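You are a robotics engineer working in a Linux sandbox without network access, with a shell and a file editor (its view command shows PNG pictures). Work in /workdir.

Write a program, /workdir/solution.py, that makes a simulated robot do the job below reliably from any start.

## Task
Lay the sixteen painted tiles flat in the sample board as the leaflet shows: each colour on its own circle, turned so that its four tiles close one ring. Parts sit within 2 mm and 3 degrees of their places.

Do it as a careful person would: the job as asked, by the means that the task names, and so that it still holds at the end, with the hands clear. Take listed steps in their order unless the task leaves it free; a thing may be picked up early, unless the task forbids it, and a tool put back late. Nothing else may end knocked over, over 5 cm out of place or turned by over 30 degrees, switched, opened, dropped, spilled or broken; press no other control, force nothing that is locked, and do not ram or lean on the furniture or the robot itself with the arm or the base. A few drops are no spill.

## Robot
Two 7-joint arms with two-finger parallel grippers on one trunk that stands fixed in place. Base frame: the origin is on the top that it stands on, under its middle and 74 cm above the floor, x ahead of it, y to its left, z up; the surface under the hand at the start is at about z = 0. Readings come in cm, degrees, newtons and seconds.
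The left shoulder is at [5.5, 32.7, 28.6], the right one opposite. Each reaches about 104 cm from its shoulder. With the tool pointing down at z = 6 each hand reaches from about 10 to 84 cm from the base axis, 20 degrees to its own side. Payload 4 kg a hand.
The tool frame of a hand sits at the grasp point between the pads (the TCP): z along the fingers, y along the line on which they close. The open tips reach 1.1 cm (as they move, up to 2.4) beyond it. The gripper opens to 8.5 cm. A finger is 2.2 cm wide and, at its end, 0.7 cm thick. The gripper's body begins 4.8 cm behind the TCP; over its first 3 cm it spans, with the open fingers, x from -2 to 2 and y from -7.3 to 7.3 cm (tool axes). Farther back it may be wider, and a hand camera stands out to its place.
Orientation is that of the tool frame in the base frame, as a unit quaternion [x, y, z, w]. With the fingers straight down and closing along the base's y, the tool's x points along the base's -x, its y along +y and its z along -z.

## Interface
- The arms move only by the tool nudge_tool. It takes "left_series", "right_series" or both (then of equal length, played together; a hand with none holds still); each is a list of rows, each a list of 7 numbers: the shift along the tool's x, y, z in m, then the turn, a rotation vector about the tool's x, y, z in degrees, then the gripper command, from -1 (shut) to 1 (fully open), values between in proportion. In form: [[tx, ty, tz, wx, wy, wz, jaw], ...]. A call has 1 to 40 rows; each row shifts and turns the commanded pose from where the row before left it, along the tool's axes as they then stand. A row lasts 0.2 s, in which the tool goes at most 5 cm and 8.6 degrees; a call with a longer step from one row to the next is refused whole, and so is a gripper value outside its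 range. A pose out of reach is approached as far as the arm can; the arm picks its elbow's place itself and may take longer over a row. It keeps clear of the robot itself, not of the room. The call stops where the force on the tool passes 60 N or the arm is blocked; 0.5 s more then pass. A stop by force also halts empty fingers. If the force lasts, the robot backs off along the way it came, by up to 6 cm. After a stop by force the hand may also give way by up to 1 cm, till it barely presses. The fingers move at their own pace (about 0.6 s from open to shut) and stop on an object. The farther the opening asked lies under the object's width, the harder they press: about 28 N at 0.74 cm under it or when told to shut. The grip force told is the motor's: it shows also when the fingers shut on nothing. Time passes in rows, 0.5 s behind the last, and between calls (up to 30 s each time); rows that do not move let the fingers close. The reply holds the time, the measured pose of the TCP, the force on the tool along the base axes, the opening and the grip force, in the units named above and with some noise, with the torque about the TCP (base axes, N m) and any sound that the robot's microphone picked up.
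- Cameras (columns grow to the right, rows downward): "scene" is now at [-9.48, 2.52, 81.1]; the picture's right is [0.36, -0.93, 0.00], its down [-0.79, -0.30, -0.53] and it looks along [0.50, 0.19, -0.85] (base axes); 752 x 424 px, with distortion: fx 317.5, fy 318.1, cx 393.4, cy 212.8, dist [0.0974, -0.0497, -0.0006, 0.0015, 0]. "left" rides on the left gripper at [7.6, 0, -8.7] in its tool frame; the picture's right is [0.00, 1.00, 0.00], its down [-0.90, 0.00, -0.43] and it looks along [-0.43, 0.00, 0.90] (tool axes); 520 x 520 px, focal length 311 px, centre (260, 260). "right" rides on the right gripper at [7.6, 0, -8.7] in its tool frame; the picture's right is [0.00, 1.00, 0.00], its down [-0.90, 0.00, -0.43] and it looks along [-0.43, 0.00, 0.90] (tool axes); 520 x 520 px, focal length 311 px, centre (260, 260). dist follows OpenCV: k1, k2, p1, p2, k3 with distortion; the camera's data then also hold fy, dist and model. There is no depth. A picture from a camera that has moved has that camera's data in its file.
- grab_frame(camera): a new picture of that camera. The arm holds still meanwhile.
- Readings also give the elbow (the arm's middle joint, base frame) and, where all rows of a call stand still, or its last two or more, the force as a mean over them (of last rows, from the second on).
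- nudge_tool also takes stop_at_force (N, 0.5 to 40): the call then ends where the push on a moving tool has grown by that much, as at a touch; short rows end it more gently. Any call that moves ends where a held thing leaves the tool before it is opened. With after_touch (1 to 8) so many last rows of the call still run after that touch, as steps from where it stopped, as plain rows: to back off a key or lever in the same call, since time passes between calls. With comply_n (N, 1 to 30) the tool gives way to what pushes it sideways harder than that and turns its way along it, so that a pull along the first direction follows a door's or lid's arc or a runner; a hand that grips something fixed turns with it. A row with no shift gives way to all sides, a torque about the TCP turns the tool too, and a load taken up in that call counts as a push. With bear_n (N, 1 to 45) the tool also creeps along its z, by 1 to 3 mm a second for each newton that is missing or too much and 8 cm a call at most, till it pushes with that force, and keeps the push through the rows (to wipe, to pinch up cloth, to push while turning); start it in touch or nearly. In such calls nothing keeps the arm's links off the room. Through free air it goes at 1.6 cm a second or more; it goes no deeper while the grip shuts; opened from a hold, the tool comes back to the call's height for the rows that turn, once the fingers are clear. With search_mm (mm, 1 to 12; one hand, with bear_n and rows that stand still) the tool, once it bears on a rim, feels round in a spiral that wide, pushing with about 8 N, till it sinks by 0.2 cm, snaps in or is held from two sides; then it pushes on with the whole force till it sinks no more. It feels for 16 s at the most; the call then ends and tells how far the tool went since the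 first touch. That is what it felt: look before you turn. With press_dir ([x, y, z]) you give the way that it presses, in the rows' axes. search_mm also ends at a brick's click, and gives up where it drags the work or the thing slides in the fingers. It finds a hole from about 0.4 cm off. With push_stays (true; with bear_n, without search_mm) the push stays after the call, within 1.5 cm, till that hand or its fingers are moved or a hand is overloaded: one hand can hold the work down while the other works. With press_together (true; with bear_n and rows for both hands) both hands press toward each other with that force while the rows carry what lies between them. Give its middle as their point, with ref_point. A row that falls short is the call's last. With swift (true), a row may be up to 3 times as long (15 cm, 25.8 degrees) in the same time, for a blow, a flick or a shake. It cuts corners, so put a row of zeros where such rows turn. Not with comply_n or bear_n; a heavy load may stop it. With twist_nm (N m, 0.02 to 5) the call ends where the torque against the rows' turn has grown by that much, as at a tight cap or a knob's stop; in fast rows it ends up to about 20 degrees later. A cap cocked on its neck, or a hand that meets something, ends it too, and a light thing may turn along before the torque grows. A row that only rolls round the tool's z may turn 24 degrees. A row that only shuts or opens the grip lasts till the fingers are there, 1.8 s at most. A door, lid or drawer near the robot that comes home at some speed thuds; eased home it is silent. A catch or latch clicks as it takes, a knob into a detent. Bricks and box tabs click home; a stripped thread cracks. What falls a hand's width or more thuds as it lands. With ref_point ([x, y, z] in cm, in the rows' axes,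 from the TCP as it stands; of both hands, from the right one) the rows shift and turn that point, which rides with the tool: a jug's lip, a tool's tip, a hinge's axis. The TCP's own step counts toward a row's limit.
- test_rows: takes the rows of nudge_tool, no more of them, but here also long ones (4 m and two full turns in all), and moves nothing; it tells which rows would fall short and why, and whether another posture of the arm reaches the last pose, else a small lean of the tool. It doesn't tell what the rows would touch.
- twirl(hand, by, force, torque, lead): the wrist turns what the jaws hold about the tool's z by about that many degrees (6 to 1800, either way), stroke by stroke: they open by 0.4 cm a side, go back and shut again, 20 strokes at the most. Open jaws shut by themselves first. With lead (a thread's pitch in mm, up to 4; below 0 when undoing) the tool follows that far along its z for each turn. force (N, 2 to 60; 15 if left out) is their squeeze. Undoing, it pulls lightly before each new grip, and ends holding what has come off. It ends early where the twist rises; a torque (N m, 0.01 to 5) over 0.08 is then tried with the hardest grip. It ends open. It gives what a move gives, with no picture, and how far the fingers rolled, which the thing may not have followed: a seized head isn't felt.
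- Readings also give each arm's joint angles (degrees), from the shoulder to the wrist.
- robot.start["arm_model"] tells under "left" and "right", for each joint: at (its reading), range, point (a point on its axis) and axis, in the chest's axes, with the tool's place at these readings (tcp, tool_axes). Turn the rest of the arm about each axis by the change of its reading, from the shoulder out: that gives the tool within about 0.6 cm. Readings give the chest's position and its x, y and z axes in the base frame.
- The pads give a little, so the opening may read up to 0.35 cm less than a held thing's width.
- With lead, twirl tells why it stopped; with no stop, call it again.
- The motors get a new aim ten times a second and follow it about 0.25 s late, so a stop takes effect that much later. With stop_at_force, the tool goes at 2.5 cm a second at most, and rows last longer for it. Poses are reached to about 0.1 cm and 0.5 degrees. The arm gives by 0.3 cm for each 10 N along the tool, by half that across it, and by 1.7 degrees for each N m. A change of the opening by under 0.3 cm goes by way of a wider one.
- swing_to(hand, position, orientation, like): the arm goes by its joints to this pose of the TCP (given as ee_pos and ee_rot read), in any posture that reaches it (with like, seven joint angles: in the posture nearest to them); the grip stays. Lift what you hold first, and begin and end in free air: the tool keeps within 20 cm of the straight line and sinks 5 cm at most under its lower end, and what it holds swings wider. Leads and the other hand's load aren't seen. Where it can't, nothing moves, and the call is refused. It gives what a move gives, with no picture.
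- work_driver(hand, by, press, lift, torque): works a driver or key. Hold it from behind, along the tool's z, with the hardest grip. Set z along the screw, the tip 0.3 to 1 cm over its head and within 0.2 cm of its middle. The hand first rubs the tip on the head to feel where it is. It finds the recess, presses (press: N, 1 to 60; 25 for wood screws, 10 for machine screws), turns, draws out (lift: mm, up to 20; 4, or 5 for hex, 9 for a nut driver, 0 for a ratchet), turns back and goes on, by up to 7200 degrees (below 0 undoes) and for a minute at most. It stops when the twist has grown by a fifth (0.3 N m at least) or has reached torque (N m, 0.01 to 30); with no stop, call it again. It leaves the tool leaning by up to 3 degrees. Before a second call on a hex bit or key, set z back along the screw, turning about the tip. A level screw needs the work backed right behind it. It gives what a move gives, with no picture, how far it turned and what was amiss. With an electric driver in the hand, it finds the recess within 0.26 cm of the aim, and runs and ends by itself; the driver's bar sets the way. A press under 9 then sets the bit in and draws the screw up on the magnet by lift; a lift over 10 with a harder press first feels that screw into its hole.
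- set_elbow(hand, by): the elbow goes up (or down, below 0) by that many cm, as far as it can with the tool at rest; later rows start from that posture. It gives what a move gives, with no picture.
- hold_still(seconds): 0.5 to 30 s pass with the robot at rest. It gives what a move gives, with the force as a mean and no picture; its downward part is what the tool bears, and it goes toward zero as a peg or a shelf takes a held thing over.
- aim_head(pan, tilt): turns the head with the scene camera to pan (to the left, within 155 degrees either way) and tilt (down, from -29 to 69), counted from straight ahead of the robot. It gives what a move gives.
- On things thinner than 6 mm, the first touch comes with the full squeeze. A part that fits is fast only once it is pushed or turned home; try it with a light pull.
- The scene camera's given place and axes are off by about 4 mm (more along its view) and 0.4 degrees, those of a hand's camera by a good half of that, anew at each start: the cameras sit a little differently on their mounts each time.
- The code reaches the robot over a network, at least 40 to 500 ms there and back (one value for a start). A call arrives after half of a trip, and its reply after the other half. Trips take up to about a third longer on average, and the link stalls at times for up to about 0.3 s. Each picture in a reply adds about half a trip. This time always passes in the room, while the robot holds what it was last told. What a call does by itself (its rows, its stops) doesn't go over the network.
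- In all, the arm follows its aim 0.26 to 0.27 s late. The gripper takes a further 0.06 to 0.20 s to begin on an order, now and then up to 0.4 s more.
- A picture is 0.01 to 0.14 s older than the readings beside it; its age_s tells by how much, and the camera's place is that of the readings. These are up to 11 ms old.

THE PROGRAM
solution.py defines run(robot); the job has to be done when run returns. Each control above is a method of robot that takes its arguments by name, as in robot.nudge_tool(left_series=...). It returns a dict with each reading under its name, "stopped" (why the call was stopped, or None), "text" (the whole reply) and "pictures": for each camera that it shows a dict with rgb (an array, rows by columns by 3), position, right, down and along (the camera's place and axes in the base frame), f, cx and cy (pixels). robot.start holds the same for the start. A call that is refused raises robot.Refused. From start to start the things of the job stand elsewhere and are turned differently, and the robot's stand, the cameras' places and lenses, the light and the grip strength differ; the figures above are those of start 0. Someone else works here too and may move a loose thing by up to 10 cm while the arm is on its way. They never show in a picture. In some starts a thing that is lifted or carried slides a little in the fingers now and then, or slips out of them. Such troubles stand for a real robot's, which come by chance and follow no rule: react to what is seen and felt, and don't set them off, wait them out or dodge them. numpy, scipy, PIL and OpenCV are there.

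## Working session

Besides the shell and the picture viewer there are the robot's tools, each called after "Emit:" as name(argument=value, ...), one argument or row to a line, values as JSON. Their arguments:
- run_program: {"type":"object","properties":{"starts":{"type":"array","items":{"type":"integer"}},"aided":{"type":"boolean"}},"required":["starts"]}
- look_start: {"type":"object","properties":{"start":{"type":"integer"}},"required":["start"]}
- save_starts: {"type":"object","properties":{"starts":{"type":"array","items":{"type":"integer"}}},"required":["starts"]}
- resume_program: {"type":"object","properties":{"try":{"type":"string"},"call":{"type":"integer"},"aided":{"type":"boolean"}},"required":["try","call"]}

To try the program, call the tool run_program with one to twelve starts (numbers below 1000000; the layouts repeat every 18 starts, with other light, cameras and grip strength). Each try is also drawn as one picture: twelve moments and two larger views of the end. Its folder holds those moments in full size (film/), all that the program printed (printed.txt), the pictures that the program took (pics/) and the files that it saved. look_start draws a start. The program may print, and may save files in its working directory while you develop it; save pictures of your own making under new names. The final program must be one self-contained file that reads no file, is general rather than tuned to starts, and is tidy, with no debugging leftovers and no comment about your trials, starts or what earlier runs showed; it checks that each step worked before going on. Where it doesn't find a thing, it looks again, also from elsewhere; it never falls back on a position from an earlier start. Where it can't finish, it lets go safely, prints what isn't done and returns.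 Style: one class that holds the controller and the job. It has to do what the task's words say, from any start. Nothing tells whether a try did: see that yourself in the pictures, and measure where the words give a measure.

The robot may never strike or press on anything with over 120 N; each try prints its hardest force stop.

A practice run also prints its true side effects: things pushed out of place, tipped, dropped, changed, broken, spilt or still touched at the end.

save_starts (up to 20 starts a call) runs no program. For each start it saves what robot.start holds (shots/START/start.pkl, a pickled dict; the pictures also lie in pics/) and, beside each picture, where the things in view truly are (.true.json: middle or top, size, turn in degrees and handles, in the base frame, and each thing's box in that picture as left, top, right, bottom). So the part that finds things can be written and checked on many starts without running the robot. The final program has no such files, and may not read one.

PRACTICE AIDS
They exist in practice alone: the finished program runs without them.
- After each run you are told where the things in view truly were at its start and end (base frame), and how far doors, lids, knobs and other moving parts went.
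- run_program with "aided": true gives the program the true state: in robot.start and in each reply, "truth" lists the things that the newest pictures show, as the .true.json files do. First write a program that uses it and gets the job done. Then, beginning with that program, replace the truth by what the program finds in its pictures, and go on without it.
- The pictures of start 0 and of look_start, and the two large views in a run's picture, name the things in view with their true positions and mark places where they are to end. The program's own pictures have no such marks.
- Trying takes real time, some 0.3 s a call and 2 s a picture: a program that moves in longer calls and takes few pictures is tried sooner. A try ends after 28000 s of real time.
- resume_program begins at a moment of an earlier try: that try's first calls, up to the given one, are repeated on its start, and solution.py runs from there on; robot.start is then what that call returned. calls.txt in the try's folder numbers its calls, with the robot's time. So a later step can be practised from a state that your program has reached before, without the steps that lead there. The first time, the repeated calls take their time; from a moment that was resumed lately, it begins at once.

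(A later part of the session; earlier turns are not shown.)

```bash
cd /workdir/dev; cat p1_head.py p2_kin.py
```

```text
"""Lay the sixteen painted tiles in the sample board, colour by colour as the leaflet shows.

Lengths are in cm and angles in degrees.  A pose is a 4 x 4 matrix, in the base frame unless
said otherwise.  A tile's pose sits in the middle of its painted face, with the centre of its
quarter ring at the corner towards -x, -y.  The board's pose sits on the table, under the
middle of its four panes, with the label towards -y.
"""
import re
from contextlib import suppress
from itertools import islice, product
from types import SimpleNamespace as Record

import cv2
import numpy as np
from numpy.linalg import inv, norm
from scipy.interpolate import make_interp_spline
from scipy.optimize import least_squares, linear_sum_assignment
from scipy.sparse.csgraph import dijkstra
from scipy.spatial import cKDTree
from scipy.spatial.distance import cdist
from scipy.spatial.transform import Rotation

# The colours in the leaflet's order, each with the share of red, green and blue that it absorbs.
INKS = {"orange": (0.03, 0.36, 0.85), "blue": (0.82, 0.60, 0.18),
        "green": (0.80, 0.38, 0.74), "grey": (0.60, 0.57, 0.51)}

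TILE_WIDTH, TILE_HEIGHT = 5.0, 0.9
# One half of a tile's ornament, from the ring's corner: (darkness, half width, course).
STROKES = [
    (0.99, 0.13, [(0.74, 0.91), (1.30, 1.74), (1.49, 2.42), (1.33, 3.25), (0.82, 3.58), (0.52, 3.16)]),
    (0.77, 0.09, [(4.41, 4.73), (3.72, 4.53), (3.20, 4.46), (3.07, 4.19), (3.43, 3.99)]),
    (0.77, 0.09, [(1.36, 1.35), (1.90, 2.19), (2.02, 2.59), (1.97, 2.92)]),
    (0.73, 0.09, [(0.48, 1.39), (0.72, 1.89), (0.66, 2.31)]),
    (0.74, 0.10, [(2.39, 4.72), (2.70, 4.80), (3.30, 4.83)]),
    (1.00, 0.10, [(1.72, 1.72), (2.46, 2.46)]), (0.74, 0.11, [(3.76, 3.76), (4.33, 4.33)]),
    (0.30, 0.42, [(1.16, 1.16), (2.10, 2.10)]), (0.25, 0.14, [(0.17, 0.17), (0.91, 0.91)]),
    (1.00, 0.29, [(0.67, 3.20)]), (1.00, 0.20, [(1.90, 3.20)]), (1.00, 0.26, [(2.65, 2.65)]),
    (1.00, 0.13, [(0.55, 2.20)]), (0.95, 0.08, [(1.89, 4.84)]), (0.34, 0.46, [(4.93, 4.93)])]

BOARD_HALF, LABEL_WIDTH = 12.6, 1.6
FLOOR_Z, FRAME_Z = 1.8, 2.2
PANES = np.array([(-6.0, 6.0), (6.0, 6.0), (-6.0, -6.0), (6.0, -6.0)])
PANE_HALF, CELL_OFFSET, CIRCLE_RADII = 5.21, 2.65, (4.12, 4.6)

# The leaflet's stand: its length, and its profile as (depth behind the front edge, height).
LEAFLET_LENGTH, LEAFLET_PROFILE = 42.0, [(0.0, 0.0), (13.3, 26.7), (14.6, 26.7), (19.5, 0.0)]

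# The robot as balls.  Upright arm: (link, height, offset along the bending axes, radius).
ARM_BALLS = [(0, 4, 0, 4.9), (0, 11, 0, 4.9), (1, 17, 0, 4.9), (1, 23, 0, 5.2),
             (1, 28.6, 2.4, 5.2), (1, 28.6, -2.4, 5.2), (2, 36, 0, 5.6), (2, 42, 0, 5.0),
             (2, 48, 0, 4.9), (3, 54, 0, 4.9), (3, 60, 0, 5.0), (3, 65, 0, 5.4),
             (3, 70.7, 2.2, 5.1), (3, 70.7, -2.2, 5.1), (4, 77, 0, 5.2), (4, 83, 0, 4.6),
             (4, 89, 0, 4.1), (5, 95, 0, 4.2), (5, 102.1, 1.5, 4.2), (5, 102.1, -1.5, 4.2),
             (6, 107, 0, 4.2), (6, 112, 0, 4.0), (6, 117, 0, 4.0)]
# Hand, in the tool frame, and the head's mast, in the base frame: (x, y, z, radius).
HAND_BALLS = [(5, 2.2, -17, 3.0), (5, -2.2, -17, 3.0), (4.8, 0, -12.3, 2.2), (7.8, 0, -9.8, 2.9),
              (-4, 0, -12.5, 2.0), (0, 0, -11.5, 4.2), (0, 0, -7.8, 3.6),
              (0, 4.7, -5.8, 2.5), (0, -4.7, -5.8, 2.5)]
FINGER_BALLS = [(0, 4.0, -2.2, 1.9), (0, -4.0, -2.2, 1.9), (0, 3.4, 0.7, 1.3), (0, -3.4, 0.7, 1.3)]
MAST_BALLS = ([(0, 0, 2, 5.0), (0, 0, 5, 4.8), (-10, 0, 78, 11.0)]
              + [(x, y, 10.3, 2.4) for x in np.arange(-10, 5.8, 2.6) for y in (-0.9, 0.9)]
              + [(1.2 - 0.17 * z, 0, z, 2.4) for z in np.arange(13, 70, 3.0)])
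# How far the finger tips reach beyond the TCP, by opening.
TIP_REACH = ([2.1, 4.3, 5.0, 5.8, 6.8, 8.5], [2.39, 2.24, 2.12, 1.95, 1.70, 1.12])
DOWN = np.diag([-1.0, 1.0, -1.0, 1.0])

ATTEMPTS = 8       # how often the job is taken up again after trouble
MARGIN = 1.0       # room kept round the arm
SQUEEZES = (0.4, 0.0)   # room that will do for fetching a tile that cannot be got otherwise
SELF_GAP = 1.6     # further room between the arms' parts, where the robot keeps clear by itself
CARRY_Z = 5.2      # height of a carried tile's face
WIDE, OPEN, GRIP, SHUT = 8.5, 6.2, 4.0, 0.0         # openings of the fingers; GRIP gives a tile the full squeeze
DEEP, PLAIN, SHALLOW, SCANT = 0.7, 0.6, 0.5, 0.3    # how far the finger tips reach down a tile's sides


def frame(x=0.0, y=0.0, z=0.0, yaw=0.0, pitch=0.0):
    cz, sz, cy, sy = (f(np.radians(angle)) for angle in (yaw, pitch) for f in (np.cos, np.sin))
    return np.array([[cz * cy, -sz, cz * sy, x], [sz * cy, cz, sz * sy, y], [-sy, 0, cy, z], [0, 0, 0, 1]])


def motion(step):
    """The pose made of a shift and a rotation vector."""
    pose = frame(*step[:3])
    pose[:3, :3] = Rotation.from_rotvec(step[3:], degrees=True).as_matrix()
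    return pose


def step_between(start, end):
    """The shift and rotation vector, in the axes of start, that lead to end."""
    change = inv(start) @ end
    return np.r_[change[:3, 3], Rotation.from_matrix(change[:3, :3]).as_rotvec(degrees=True)]


def gap(start, end):
    """The distance and the angle between two poses."""
    step = step_between(start, end)
    return norm(step[:3]), norm(step[3:])


def near(start, end, distance, angle):
    return np.less(gap(start, end), (distance, angle)).all()


def raised(pose, height):
    return frame(z=height) @ pose


def apply(pose, points):
    return np.asarray(points) @ pose[:3, :3].T + pose[:3, 3]


def yaw_of(pose):
    return np.degrees(np.arctan2(pose[1, 0] - pose[0, 1], pose[0, 0] + pose[1, 1]))


def tilt_of(pose):
    return np.degrees(np.arccos(min(1.0, abs(pose[2, 2]))))


def wrapped(angle):
    return (angle + 180) % 360 - 180


def lattice(xs, ys, zs):
    """All points with these coordinates; the axes of the result run along x, y and z."""
    return np.stack(np.meshgrid(xs, ys, zs, indexing="ij"), -1).squeeze().astype(float)


def circle(angles):
    return np.c_[np.cos(np.radians(angles)), np.sin(np.radians(angles)), np.zeros(len(angles))]


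def blurred(image, sigma, valid=None):
    """The image smoothed; if a mask is given, from its valid pixels alone."""
    if valid is None:
        return cv2.GaussianBlur(np.asarray(image, np.float32), (0, 0), sigma)
    return (blurred((image.T * valid.T).T, sigma).T / (blurred(valid, sigma).T + 1e-6)).T


class TileLayer:
    """The controller of the two arms, and the job."""

    def __init__(self, robot):
        self.robot, self.now = robot, robot.start
        self.random = np.random.default_rng(0)
        self.arms = [self.model_arm(name) for name in ("right", "left")]
        self.arm = self.arms[0]     # the arm at work; the other one is parked
        self.layer = None           # the arm that lays the tiles; the other one only fetches
        self.ornament = self.paint_ornament()
        self.outlines = self.outline_board()
        self.table_tint = self.table = self.walls = self.leaflet = self.board = None
        self.head_error = frame()   # what the given place of the head's camera is off by
        self.cells = []             # the sixteen places in the board
        self.tiles = []             # the tiles that lie loose
        self.held = None            # the tile in the fingers, with its pose in the tool frame
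        self.setbacks = 0           # moves that failed in a row; they make the next plan vary
        self.spots = self.doubt = None   # points on the table, and how likely a tile hides at each

    # ------------------------------------------------------------------ the arms' geometry

    def model_arm(self, name):
        """An arm's joints and balls, as they stand when it is upright."""
        model = self.now["arm_model"][name]
        axes = np.array(model["axis"]) / norm(model["axis"], axis=1)[:, None]
        points = np.array(model["point"]) + self.now["chest position"]
        tool = frame(*np.add(model["tcp"], self.now["chest position"]))
        tool[:3, :3] = Rotation.from_matrix(np.transpose(model["tool_axes"])).as_matrix()
        arm = Record(name=name, limits=np.array(model["range"]), screws=self.screws(axes, points))
        back = self.links(arm, -np.array([model["at"]]))[0]
        arm.axes = np.array([link[:3, :3] @ axis for link, axis in zip(back, axes)])
        arm.points = np.array([apply(link, point) for link, point in zip(back, points)])
        arm.screws, arm.tool = self.screws(arm.axes, arm.points), back[7] @ tool
        arm.shoulder = np.r_[arm.points[0, :2], arm.points[1, 2]]
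        arm.lengths = np.diff([*arm.points[1::2, 2], arm.tool[2, 3]])
        arm.signs = np.sign(arm.axes.sum(1))

        balls = np.array([(link, arm.shoulder[0], arm.shoulder[1] + side, height, radius)
                          for link, height, side, radius in ARM_BALLS]
                         + [(7, *apply(arm.tool, ball[:3]), ball[3]) for ball in HAND_BALLS + FINGER_BALLS])
        arm.ball_link, arm.ball_centre, arm.ball_radius = balls[:, 0].astype(int), balls[:, 1:4], balls[:, 4]
        arm.ball_pairs = np.nonzero(balls[:, None, 3] - balls[None, :, 3] > 40)

        arm.aim, arm.opening = self.tool_pose(arm), self.now[name + "_grip_width"]
        arm.mount = inv(arm.aim) @ self.camera_pose(self.now["pictures"][name])
        arm.mount_error, arm.parked = np.zeros(6), False
        arm.shunned = []    # poses of the tool that the robot could not get to
        return arm

    @staticmethod
    def screws(axes, points):
        screws = np.zeros((7, 4, 4))
        screws[:, :3, :3] = np.cross(np.eye(3), axes[:, None])
        screws[:, :3, 3] = np.cross(points, axes)
        return screws

    @staticmethod
    def links(arm, postures):
        """For each posture, how the foot and the seven links have moved from upright."""
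        angles = np.radians(postures)[:, :, None, None]
        turns = np.eye(4) + np.sin(angles) * arm.screws + (1 - np.cos(angles)) * (arm.screws @ arm.screws)
        links = np.tile(np.eye(4), (len(postures), 8, 1, 1))
        for joint in range(7):
            links[:, joint + 1] = links[:, joint] @ turns[:, joint]
        return links

    def tools(self, arm, postures):
        return self.links(arm, postures)[:, 7] @ arm.tool

    def balls(self, arm, postures):
        links = self.links(arm, postures)[:, arm.ball_link, :3]
        return np.einsum("nbij,bj->nbi", links[..., :3], arm.ball_centre) + links[..., 3]

    def converge(self, arm, postures, goals, rounds):
        """Bring the tool to the goals by the least joint motion; tell which postures got there."""
        for _ in range(rounds):
            links = self.links(arm, postures)
            tools = links[:, 7] @ arm.tool
            axes = np.einsum("njab,jb->nja", links[:, :7, :3, :3], arm.axes)
            points = np.einsum("njab,jb->nja", links[:, :7, :3, :3], arm.points) + links[:, :7, :3, 3]
            jacobian = np.concatenate([np.cross(axes, tools[:, None, :3, 3] - points), 30 * axes], 2)
            turn = 15 * np.cross(tools[:, :3, :3], goals[..., :3, :3], axis=-2).sum(2)
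            error = np.concatenate([goals[..., :3, 3] - tools[:, :3, 3], turn], 1)
            pull = np.linalg.solve(jacobian.transpose(0, 2, 1) @ jacobian + 0.02 * np.eye(6), error[..., None])
            postures = postures + np.clip(np.degrees(jacobian @ pull)[..., 0], -15, 15)
        return postures, norm(error, axis=1) < 0.15

    def postures(self, arm, goals):
        """The postures that reach these tool poses, each with the index of its pose."""
        goals = np.reshape(goals, (-1, 4, 4))
        upper, fore, hand = arm.lengths
        spans = goals[:, :3, 3] - hand * goals[:, :3, 2] - arm.shoulder
        in_reach = [i for i, span in enumerate(spans) if 24 < norm(span) < upper + fore - 0.15]
        if not in_reach:
            return np.zeros((0, 7)), np.zeros(0, int)
        index, swivel = np.array(list(product(in_reach, range(-75, 76, 15)))).T
        span, swivel = spans[index], np.radians(swivel)[:, None]
        length = norm(span, axis=1, keepdims=True)
        side = np.cross([0, 0, 1], span)
        side /= norm(side, axis=1, keepdims=True) + 1e-9
        along = (upper ** 2 - fore ** 2 + length ** 2) / (2 * length)
        elbow = along * span / length + np.sqrt(upper ** 2 - along ** 2) * (
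            np.cos(swivel) * np.cross(span / length, side) + np.sin(swivel) * side)

        angles, turned = [], Rotation.identity(len(index))
        wanted = Rotation.from_matrix(goals[index, :3, :3] @ arm.tool[:3, :3].T)
        for direction in (elbow, span - elbow, goals[index, :3, 2]):
            x, y, z = turned.inv().apply(direction).T
            angles += [np.arctan2(y, x), np.arctan2(np.hypot(x, y), z)]
            turned = turned * Rotation.from_euler("ZY", np.transpose(angles[-2:]))
        angles = np.degrees([*angles, (turned.inv() * wanted).as_rotvec()[:, 2]]).T
        twin = angles * [1, 1, 1, 1, 1, -1, 1] + [0, 0, 0, 0, 180, 0, 180]   # the wrist bent the other way round
        angles, index = wrapped(np.r_[angles, twin]), np.r_[index, index]
        postures = angles * arm.signs
        good = (abs(angles[:, 0] + angles[:, 2]) < 160) & (self.joint_room(arm, postures) > 0)
        postures, reached = self.converge(arm, postures[good], goals[index[good]], 4)
        reached &= self.joint_room(arm, postures) > 3
        return postures[reached], index[good][reached]

    @staticmethod
    def joint_room(arm, postures):
        return np.minimum(postures - arm.limits[:, 0], arm.limits[:, 1] - postures).min(-1)

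    def follow(self, arm, postures, path):
        """The postures that the arm goes through along a path, from each of these starts."""
        course, able = [postures], np.ones(len(postures), bool)
        for pose in path:
            postures, reached = self.converge(arm, postures, pose, 3)
            able &= reached & (self.joint_room(arm, postures) > 3) & (abs(postures - course[-1]).max(1) < 14)
            course.append(postures)
            if not able.any():
                break
        return np.stack(course, 1), able

    # ------------------------------------------------------------------ room to move

    def robot_balls(self, without=None):
        """The mast and the arms as centres and radii.  An arm parks before the other one moves."""
        mast, arms = np.array(MAST_BALLS), [arm for arm in self.arms if arm is not without]
        postures = [self.park_posture(arm) if without and arm is self.arm else self.posture(arm) for arm in arms]
        return (np.vstack([mast[:, :3]] + [self.balls(arm, q[None])[0] for arm, q in zip(arms, postures)]),
                np.concatenate([mast[:, 3]] + [arm.ball_radius for arm in arms]))

    def leaflet_distance(self, points):
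        if self.leaflet is None:    # until it is found, it may stand anywhere ahead
            return np.maximum(points[..., 2] - LEAFLET_PROFILE[1][1], 22 - points[..., 0])
        local = apply(inv(self.leaflet), points)
        profile = np.array(LEAFLET_PROFILE)
        sides, offsets = np.diff(profile, axis=0), local[..., None, 1:] - profile[:-1]
        outside = ((offsets @ [[0, -1], [1, 0]] * sides).sum(-1) / norm(sides, axis=1)).max(-1)
        return np.hypot(outside.clip(0), (abs(local[..., 0]) - LEAFLET_LENGTH / 2 - 1.2).clip(0))

    def free_distances(self, arm, points):
        """How far these points are from the rest of the robot, the walls and the leaflet, along the first axis."""
        centres, radii = self.robot_balls(without=arm)
        radii[len(MAST_BALLS):] += SELF_GAP
        robot = (cdist(points.reshape(-1, 3), centres) - radii).min(1).reshape(points.shape[:-1])
        flat = apply(inv(self.table.pose), points)[..., :2]
        walls = np.minimum(flat - self.walls[0], self.walls[1] - flat).min(-1)
        return np.array([robot, walls + 3 * (points[..., 2] < 8), self.leaflet_distance(points)])

    def board_distance(self, points):
        """How far these points lie beside the board."""
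        local = apply(inv(self.board @ frame(y=-LABEL_WIDTH / 2)), points)[..., :2]
        return (abs(local) - [BOARD_HALF, BOARD_HALF + LABEL_WIDTH / 2]).max(-1)

    def clearances(self, arm, postures, working=False):
        """For each kind of obstacle, the arm's room in each posture.  Working fingers may come down to the table."""
        balls = self.balls(arm, postures)
        first, second = arm.ball_pairs
        own = norm(balls[:, first] - balls[:, second], axis=2) - arm.ball_radius[first] - arm.ball_radius[second]
        rooms, hand = [own.min(1) - SELF_GAP], arm.ball_link == 7
        for tool in arm.shunned:
            there = apply(tool @ inv(arm.tool), arm.ball_centre[hand])
            rooms.append(norm(balls[:, hand] - there, axis=2).max(1) - 2)
        moving = arm.ball_link > 1
        balls, radii = balls[:, moving], arm.ball_radius[moving]
        height = balls[..., 2] - FLOOR_Z - TILE_HEIGHT
        if working:
            height += FLOOR_Z * (self.board_distance(balls) > radii)
            height[:, -len(FINGER_BALLS):] = np.inf
        return np.array([*rooms, (height - radii).min(1), *(self.free_distances(arm, balls) - radii).min(2)])

    def clearance(self, arm, postures, working=False):
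        return self.clearances(arm, postures, working).min(0)

    def finger_room(self, tool, opening, others):
        """The height of the fingers above the table, the board and these tiles, at any grip."""
        points = apply(tool, np.vstack([
            lattice([-1.15, -0.6, 0, 0.6, 1.15], np.outer([-1, 1], width / 2 + np.array([0.05, 0.4, 0.8])).ravel(),
                    np.interp(width, *TIP_REACH) - np.array([0, 0.6, 1.2, 2.0])).reshape(-1, 3)
            for width in (TILE_WIDTH, opening)]))
        ground = FRAME_Z * (self.board_distance(points) < 0.15)
        for pose in others:
            local = apply(inv(pose), points)
            over = abs(local[:, :2]).max(1) < TILE_WIDTH / 2 + 0.15
            ground = np.maximum(ground, over * (points[:, 2] - local[:, 2]))
        return (points[:, 2] - ground).min()

    def swing_is_clear(self, arm, start, end):
        """Whether the margin is kept on the way; near an end that lacks it, less will do."""
        span = abs(end - start).max()
        for stride in (15, 2):
            turned = np.linspace(0, span, 3 + int(span / stride))
            rooms = self.clearances(arm, np.linspace(start, end, len(turned)))
            needed = np.minimum(rooms[:, :1] + turned / 20, rooms[:, -1:] + turned[::-1] / 20) - 0.2
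            if (rooms < needed.clip(max=MARGIN)).any():
                return False
        return True

    def route(self, arm, goal):
        """Postures that lead from the present one to the goal by clear swings, or None."""
        ends = np.array([self.posture(arm), goal])
        if self.swing_is_clear(arm, *ends):
            return [goal]
        stops, lifted, tools = [self.park_posture(arm)[None]], ends, self.tools(arm, ends)
        for height in range(4, 37, 4):
            lifted = self.converge(arm, lifted, frame(z=height) @ tools, 3)[0]
            if height % 12 == 4:
                stops.append(lifted)
        side, upright = np.sign(arm.shoulder[1]), ends * arm.signs
        upright[:, :4], upright[:, 5] = (-10 * side, 4, -75 * side, 45), 20 * np.sign(upright[:, 5])
        upright *= arm.signs    # here the shoulder and the wrist can turn on the spot, with the elbow tucked in
        stops += [upright, np.c_[np.tile(stops[0][:, :4], (2, 1)), upright[:, 4:]]]
        for (first, second), spread in product([lifted, *zip(ends, ends), *zip(lifted, upright)], (10, 30)):
            share = self.random.random((100, 1))
            stops.append(share * first + (1 - share) * second + self.random.normal(0, spread, (100, 7)))
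        stops = np.vstack([ends] + [some[(self.joint_room(arm, some) > 5)
                                         & (self.clearance(arm, some) > MARGIN + 0.5)][:15] for some in stops])
        cost, clear = cdist(stops, stops) + 20, set()
        for _ in range(1000):
            before = dijkstra(cost, indices=0, return_predecessors=True)[1]
            if before[1] < 0:
                break
            path = [1]
            while path[0] != 0:
                path.insert(0, before[path[0]])
            for leg in zip(path, path[1:]):
                if leg not in clear and not self.swing_is_clear(arm, *stops[list(leg)]):
                    cost[leg] = cost[leg[::-1]] = 0
                    break
                clear.add(leg)
            else:
                return stops[path[1:]]
        return None

    def park_posture(self, arm):
        """Upright, with the hand high up: out of the other arm's way and the head's view."""
        side = np.sign(arm.shoulder[1])
        return np.array([-40 * side, 11, 36 * side, 42, 0, 85, 0]) * arm.signs

    def clear_postures(self, arm, tools, working=False, margin=MARGIN):
        """The postures with room round the arm that reach these poses, each with its pose's index."""
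        postures, index = self.postures(arm, tools)
        clear = self.clearance(arm, postures, working) > margin
        return postures[clear], index[clear]

    def effort(self, arm, postures):
        """Roughly the seconds that it takes to get to each of these postures."""
        return abs(postures - self.posture(arm)).max(-1) / 15 + 20 * (arm is not self.arm)
```

```bash
cd /workdir/dev; cat p3_move.py p5_plan.py
```

```text
    # ------------------------------------------------------------------ moving

    def posture(self, arm):
        return np.array(self.now[arm.name + "_joint angles"])

    def tool_pose(self, arm):
        pose = frame(*self.now[arm.name + "_ee_pos"])
        pose[:3, :3] = Rotation.from_quat(self.now[arm.name + "_ee_rot"]).as_matrix()
        return pose

    def command(self, name, aim, **arguments):
        """Move the working arm; return why it was stopped, if it was."""
        self.now = getattr(self.robot, name)(**arguments)
        reached = self.tool_pose(self.arm)
        distance, angle = gap(aim, reached)
        self.arm.aim = reached if self.now["stopped"] or distance > 0.6 or angle > 2 else aim
        self.arm.parked = False
        if self.held and self.arm.opening == GRIP and not self.holding():
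            return "the tile is not in the fingers"
        if not self.now["stopped"] and (distance > 1.5 or angle > 5):
            self.arm.shunned.append(reached)
            return "it fell short"
        return self.now["stopped"]

    def holding(self):
        return self.now[self.arm.name + "_grip_width"] > (GRIP + TILE_WIDTH) / 2

    @staticmethod
    def path(start, end, stride=3.0):
        """Poses along the straight way to end, one for each row."""
        step, shift = step_between(start, end), end[:3, 3] - start[:3, 3]
        count = int(max(norm(shift) / stride, norm(step[3:]) / 7)) + 1
        return [frame(*shift * share) @ start @ motion(np.r_[0, 0, 0, step[3:] * share])
                for share in np.arange(1, count + 1) / count]

    def rows(self, start, path):
        jaw = self.arm.opening / 4.25 - 1
        return [[*(step_between(a, b) / [100, 100, 100, 1, 1, 1]).tolist(), min(jaw, 1.0)]
                for a, b in zip([start, *path], path)]

    def glide(self, path, **options):
        """Lead the tool through these poses; return why it was stopped, if it was."""
        for first in range(0, len(path), 40):
            part = path[first:first + 40]
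            stop = self.command("nudge_tool", part[-1], **options,
                                **{self.arm.name + "_series": self.rows(self.arm.aim, part)})
            if stop:
                return stop
        return None

    def can_glide(self, path):
        """Ask the robot whether it can lead the tool through these poses."""
        reply = self.robot.test_rows(**{self.arm.name + "_series": self.rows(self.arm.aim, path[:40])})
        short = re.search(r"fall short: rows? (\d+)", reply["text"])
        if short:
            self.arm.shunned.append(path[int(short[1]) - 1])
        return not short

    def lift(self, height):
        return self.glide(self.path(self.arm.aim, raised(self.arm.aim, height), 1.5))

    def set_opening(self, opening):
        before, self.arm.opening = self.arm.opening, opening
        return self.glide([self.arm.aim] * 3 * (opening != before))

    def swing(self, tool, posture):
        """Go by the joints to a pose of the tool; tell whether the robot took the order."""
        try:
            stop = self.command("swing_to", tool, hand=self.arm.name, position=tool[:3, 3].tolist(),
                                orientation=Rotation.from_matrix(tool[:3, :3]).as_quat().tolist(),
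                                like=posture.tolist())
        except self.robot.Refused:
            return False
        if stop:
            raise RuntimeError(f"the {self.arm.name} arm was stopped: {stop}")
        return True

    def lead_to(self, tool):
        """Lead the tool straight to a pose by short swings: unlike rows, they leave the elbow where it is foreseen."""
        path = [self.arm.aim, *self.path(self.arm.aim, tool, 0.5)]
        (course,), (able,) = self.follow(self.arm, self.posture(self.arm)[None], path[1:])
        places = self.tools(self.arm, np.linspace(course[0], course[-1], 9))[:, :3, 3]
        if able and len(path) > 6 and cdist(places, np.array(path)[:, :3, 3]).min(1).max() > 0.6:
            self.lead_to(path[len(path) // 2])
            self.lead_to(tool)
        elif not (able and self.swing(tool, course[-1])) and (stop := self.glide(path[1:] + [tool] * 2)):
            raise RuntimeError(f"the {self.arm.name} arm was stopped: {stop}")

    def swing_straight(self, goal, splits=4):
        """Swing to a posture, in halves where one swing strays or is refused; tell whether it got there."""
        course = np.linspace(self.posture(self.arm), goal, 21)
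        tools = self.tools(self.arm, course)
        places = tools[:, :3, 3]
        stray = norm(places - np.linspace(places[0], places[-1], 21), axis=1).max()
        if stray < 15 and places[:, 2].min() > places[[0, -1], 2].min() - 3 and self.swing(tools[-1], goal):
            return abs(self.posture(self.arm) - goal).max() < 15
        if splits:
            return self.swing_straight(course[10], splits - 1) and self.swing_straight(goal, splits - 1)
        self.arm.shunned.append(tools[-1])
        return False

    def travel(self, goal):
        """Bring the working arm through free air to a posture; tell whether it got there."""
        for _ in range(4):
            route = self.route(self.arm, goal)
            if route is not None and all(map(self.swing_straight, route)):
                return True
        self.arm.shunned.append(self.tools(self.arm, goal[None])[0])
        return False

    def park(self):
        if not self.arm.parked and not self.travel(self.park_posture(self.arm)):
            self.arm.shunned.clear()
            raise RuntimeError(f"the {self.arm.name} arm found no free way up")
        self.arm.parked = True

    def work_with(self, arm):
        if arm is not self.arm:
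            self.park()
            self.arm = arm


    # ------------------------------------------------------------------ planning a tile's move

    @staticmethod
    def grip(quarter, lean, depth, shift=0.0):
        """The tool's pose in the frame of a tile that it holds.  It leans with its camera on top."""
        tool = frame(pitch=lean) @ DOWN
        corners = apply(tool, lattice([-1.1, 1.1], [0], [np.interp(TILE_WIDTH, *TIP_REACH)]))
        bite = np.interp(lean, [-28, 28], corners[::-1, 0])
        return frame(yaw=90 * quarter) @ frame(shift - bite, 0, -depth - corners[:, 2].min()) @ tool

    @staticmethod
    def backed_off(tool):
        """Where the hand comes from and goes back to, and from where it sees the tile."""
        return raised(tool @ frame(z=-4), 3.5)

    def laid(self):
        return [self.board @ cell.pose for cell in self.cells if cell.filled]

    def empty_cells(self, colour=None):
        return [cell for cell in self.cells if not cell.filled and colour in (None, cell.colour)]

    def next_cells(self, colour):
        """The cells to fill next.  The second tile goes beside the first, so that only the last is boxed in."""
        empty = self.empty_cells(colour)
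        if len(empty) != 3:
            return empty
        first = next(cell for cell in self.cells if cell.filled and cell.colour == colour)
        return [cell for cell in empty if gap(first.pose, cell.pose)[1] < 135]

    @staticmethod
    def stations(move):
        """The tool's poses for taking the tile, with it lifted a little, over its goal and in its goal."""
        take = move.tile.pose @ move.skew @ move.grip
        return [take, raised(take, max(2.0, CARRY_Z - move.tile.pose[2, 3])),
                raised(move.goal, CARRY_Z - move.goal[2, 3]) @ move.grip, move.goal @ move.grip]

    def path_through(self, poses):
        return [pose for start, end in zip(poses, poses[1:]) for pose in self.path(start, end)]

    def plan_move(self, move):
        """Complete a move with the posture to begin it in; tell whether there is one."""
        arm, stations = move.arm, self.stations(move)
        first, last = self.backed_off(stations[0]), self.backed_off(stations[-1])
        face = apply(inv(move.grip), lattice([-2.5, 0, 2.5], [-2.5, 0, 2.5], [0]).reshape(-1, 3))
        faces = np.array([apply(tool, face) for tool in self.path_through(stations[:3])])
        room = self.free_distances(arm, faces).min((0, 2))
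        if room.min() < min(move.margin, room[0] - 0.1):
            return False
        starts = self.clear_postures(arm, first, margin=move.margin)[0]
        if not len(starts) or not len(self.clear_postures(arm, last)[0]):
            return False
        course, able = self.follow(arm, starts, self.path_through([first, *stations, last]))
        course = course[able]
        room = self.clearance(arm, course.reshape(-1, 7), working=True).reshape(course.shape[:2]).min(1)
        room = np.minimum(room, self.joint_room(arm, course).min(1) / 5)
        if not (room > move.margin).any():
            return False
        costs = np.where(room > move.margin, self.effort(arm, course[:, 0]) + 20 / room.clip(0.1, 4), np.inf)
        move.posture, move.cost = course[costs.argmin(), 0], move.cost + costs.min()
        return True

    def room_to_take(self, move):
        """How much room the fingers have when they take the move's tile."""
        others = self.laid() + [other.pose for other in self.tiles if other is not move.tile]
        return self.finger_room(move.tile.pose @ move.skew @ move.grip, move.opening, others)

    def takings(self, arm, tile, ways, depth, margin=MARGIN):
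        """The ways in which the arm can take the tile, as moves without a goal.  Tight spots allow less depth."""
        moves = [Record(arm=arm, tile=tile, skew=frame(yaw=skew), opening=WIDE if skew else OPEN, margin=margin,
                        grip=self.grip(quarter, lean, depth, shift), cost=abs(lean) + 10 * shift + 4 * abs(skew))
                 for quarter, lean, shift, skew in ways]
        takes = [tile.pose @ move.skew @ move.grip for move in moves]
        for move in (moves[i] for i in np.unique(self.clear_postures(arm, takes, working=True, margin=margin)[1])):
            lack = max(0.0, 0.12 - self.room_to_take(move))
            move.grip, move.depth = raised(move.grip, lack), depth - lack
            move.cost += 100 * lack + self.random.uniform(0, 30) * max(0, self.setbacks - 1)
            if move.depth > SCANT and self.room_to_take(move) > 0.05:
                yield move

    def plan_laying(self, tiles, choices=4):
        """The best of some moves that bring one of these tiles straight into a cell, or None."""
        ways, moves = list(product(range(4), (0, 15, -15, 30), [0], [0])), []
        for tile in tiles:
            for taking, cell in product(self.takings(self.layer, tile, ways, PLAIN), self.next_cells(tile.colour)):
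                move = Record(**vars(taking), cell=cell, goal=self.board @ cell.pose)
                move.cost += gap(tile.pose, move.goal)[1] / 30
                if self.finger_room(move.goal @ move.grip, OPEN, self.laid()) < -0.3:   # it has to be let fall
                    move.grip, move.cost = raised(move.grip, max(0.0, move.depth - SHALLOW)), move.cost + 100
                moves.append(move)
        moves.sort(key=lambda move: move.cost)
        return min(islice(filter(self.plan_move, moves), choices), key=lambda move: move.cost, default=None)

    def free_places(self, tile, handy):
        """Some free places for a tile, nearest first: handy ones to lay it from, or else just roomier ones."""
        spots = self.spots[np.argsort(norm(self.spots - tile.pose[:3, 3], axis=1))]
        reach, room = norm((spots - self.layer.shoulder)[:, :2], axis=1), self.free_distances(self.layer, spots).min(0)
        free = self.on_table(spots, 6) & (self.board_distance(spots) > 5.5) & (reach > 28)
        free &= (reach < 68) & (room > 8) if handy else room > room[0] + 3
        for other in self.tiles:
            free &= (norm(spots - other.pose[:3, 3], axis=1) > 8.5) | (other is tile)
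        places = []
        for spot in spots[free]:
            if all(norm(spot - place) > 7 for place in places):
                places.append(spot)
        return places[:12]

    def plan_fetching(self, tiles, handy, margin):
        """A move that brings one of these tiles to a free place, or None."""
        ways = list(product(range(4), (0, 15, -15, 30, -30, 45, 55, 63), (0, 1.2), (0, 14, -14, 26, -26)))
        moves = []
        for tile, arm in product(tiles, self.arms):
            takings, places = self.takings(arm, tile, ways, DEEP, margin), self.free_places(tile, handy)
            for taking, (rank, place), turn in product(takings, enumerate(places), (0, 35, -35, 80, -80)):
                move = Record(**vars(taking), cell=None, goal=frame(*place, yaw_of(tile.pose @ taking.skew) + turn))
                move.cost += 6 * rank + abs(turn) / 4 + 20 * (arm is not self.arm)
                moves.append(move)
        moves.sort(key=lambda move: move.cost)
        for move in filter(self.plan_move, moves[:2500]):
            move.tile.pose, now = move.goal, move.tile.pose
            useful = not handy or self.plan_laying([move.tile], choices=1)
            move.tile.pose = now
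            if useful:
                return move
        return None

    def plan_next(self, colour):
        """A move that helps to lay this colour, or None.  Tiles that lie on other things go first."""
        wanted = [tile for tile in self.tiles if tile.colour == colour]
        on_top = [tile for tile in self.tiles if tile.pose[2, 3] > TILE_HEIGHT + 0.3]
        in_the_way = [other for other in self.tiles
                      if other.colour != colour and any(gap(other.pose, tile.pose)[0] < 8 for tile in wanted)]
        for margin, tiles in product((MARGIN, *SQUEEZES), (on_top, wanted, in_the_way)):
            move = (self.plan_laying([tile for tile in tiles if tile.colour == colour])
                    or self.plan_fetching(tiles, True, margin) or self.plan_fetching(tiles, False, margin))
            if move:
                return move
        return None
```

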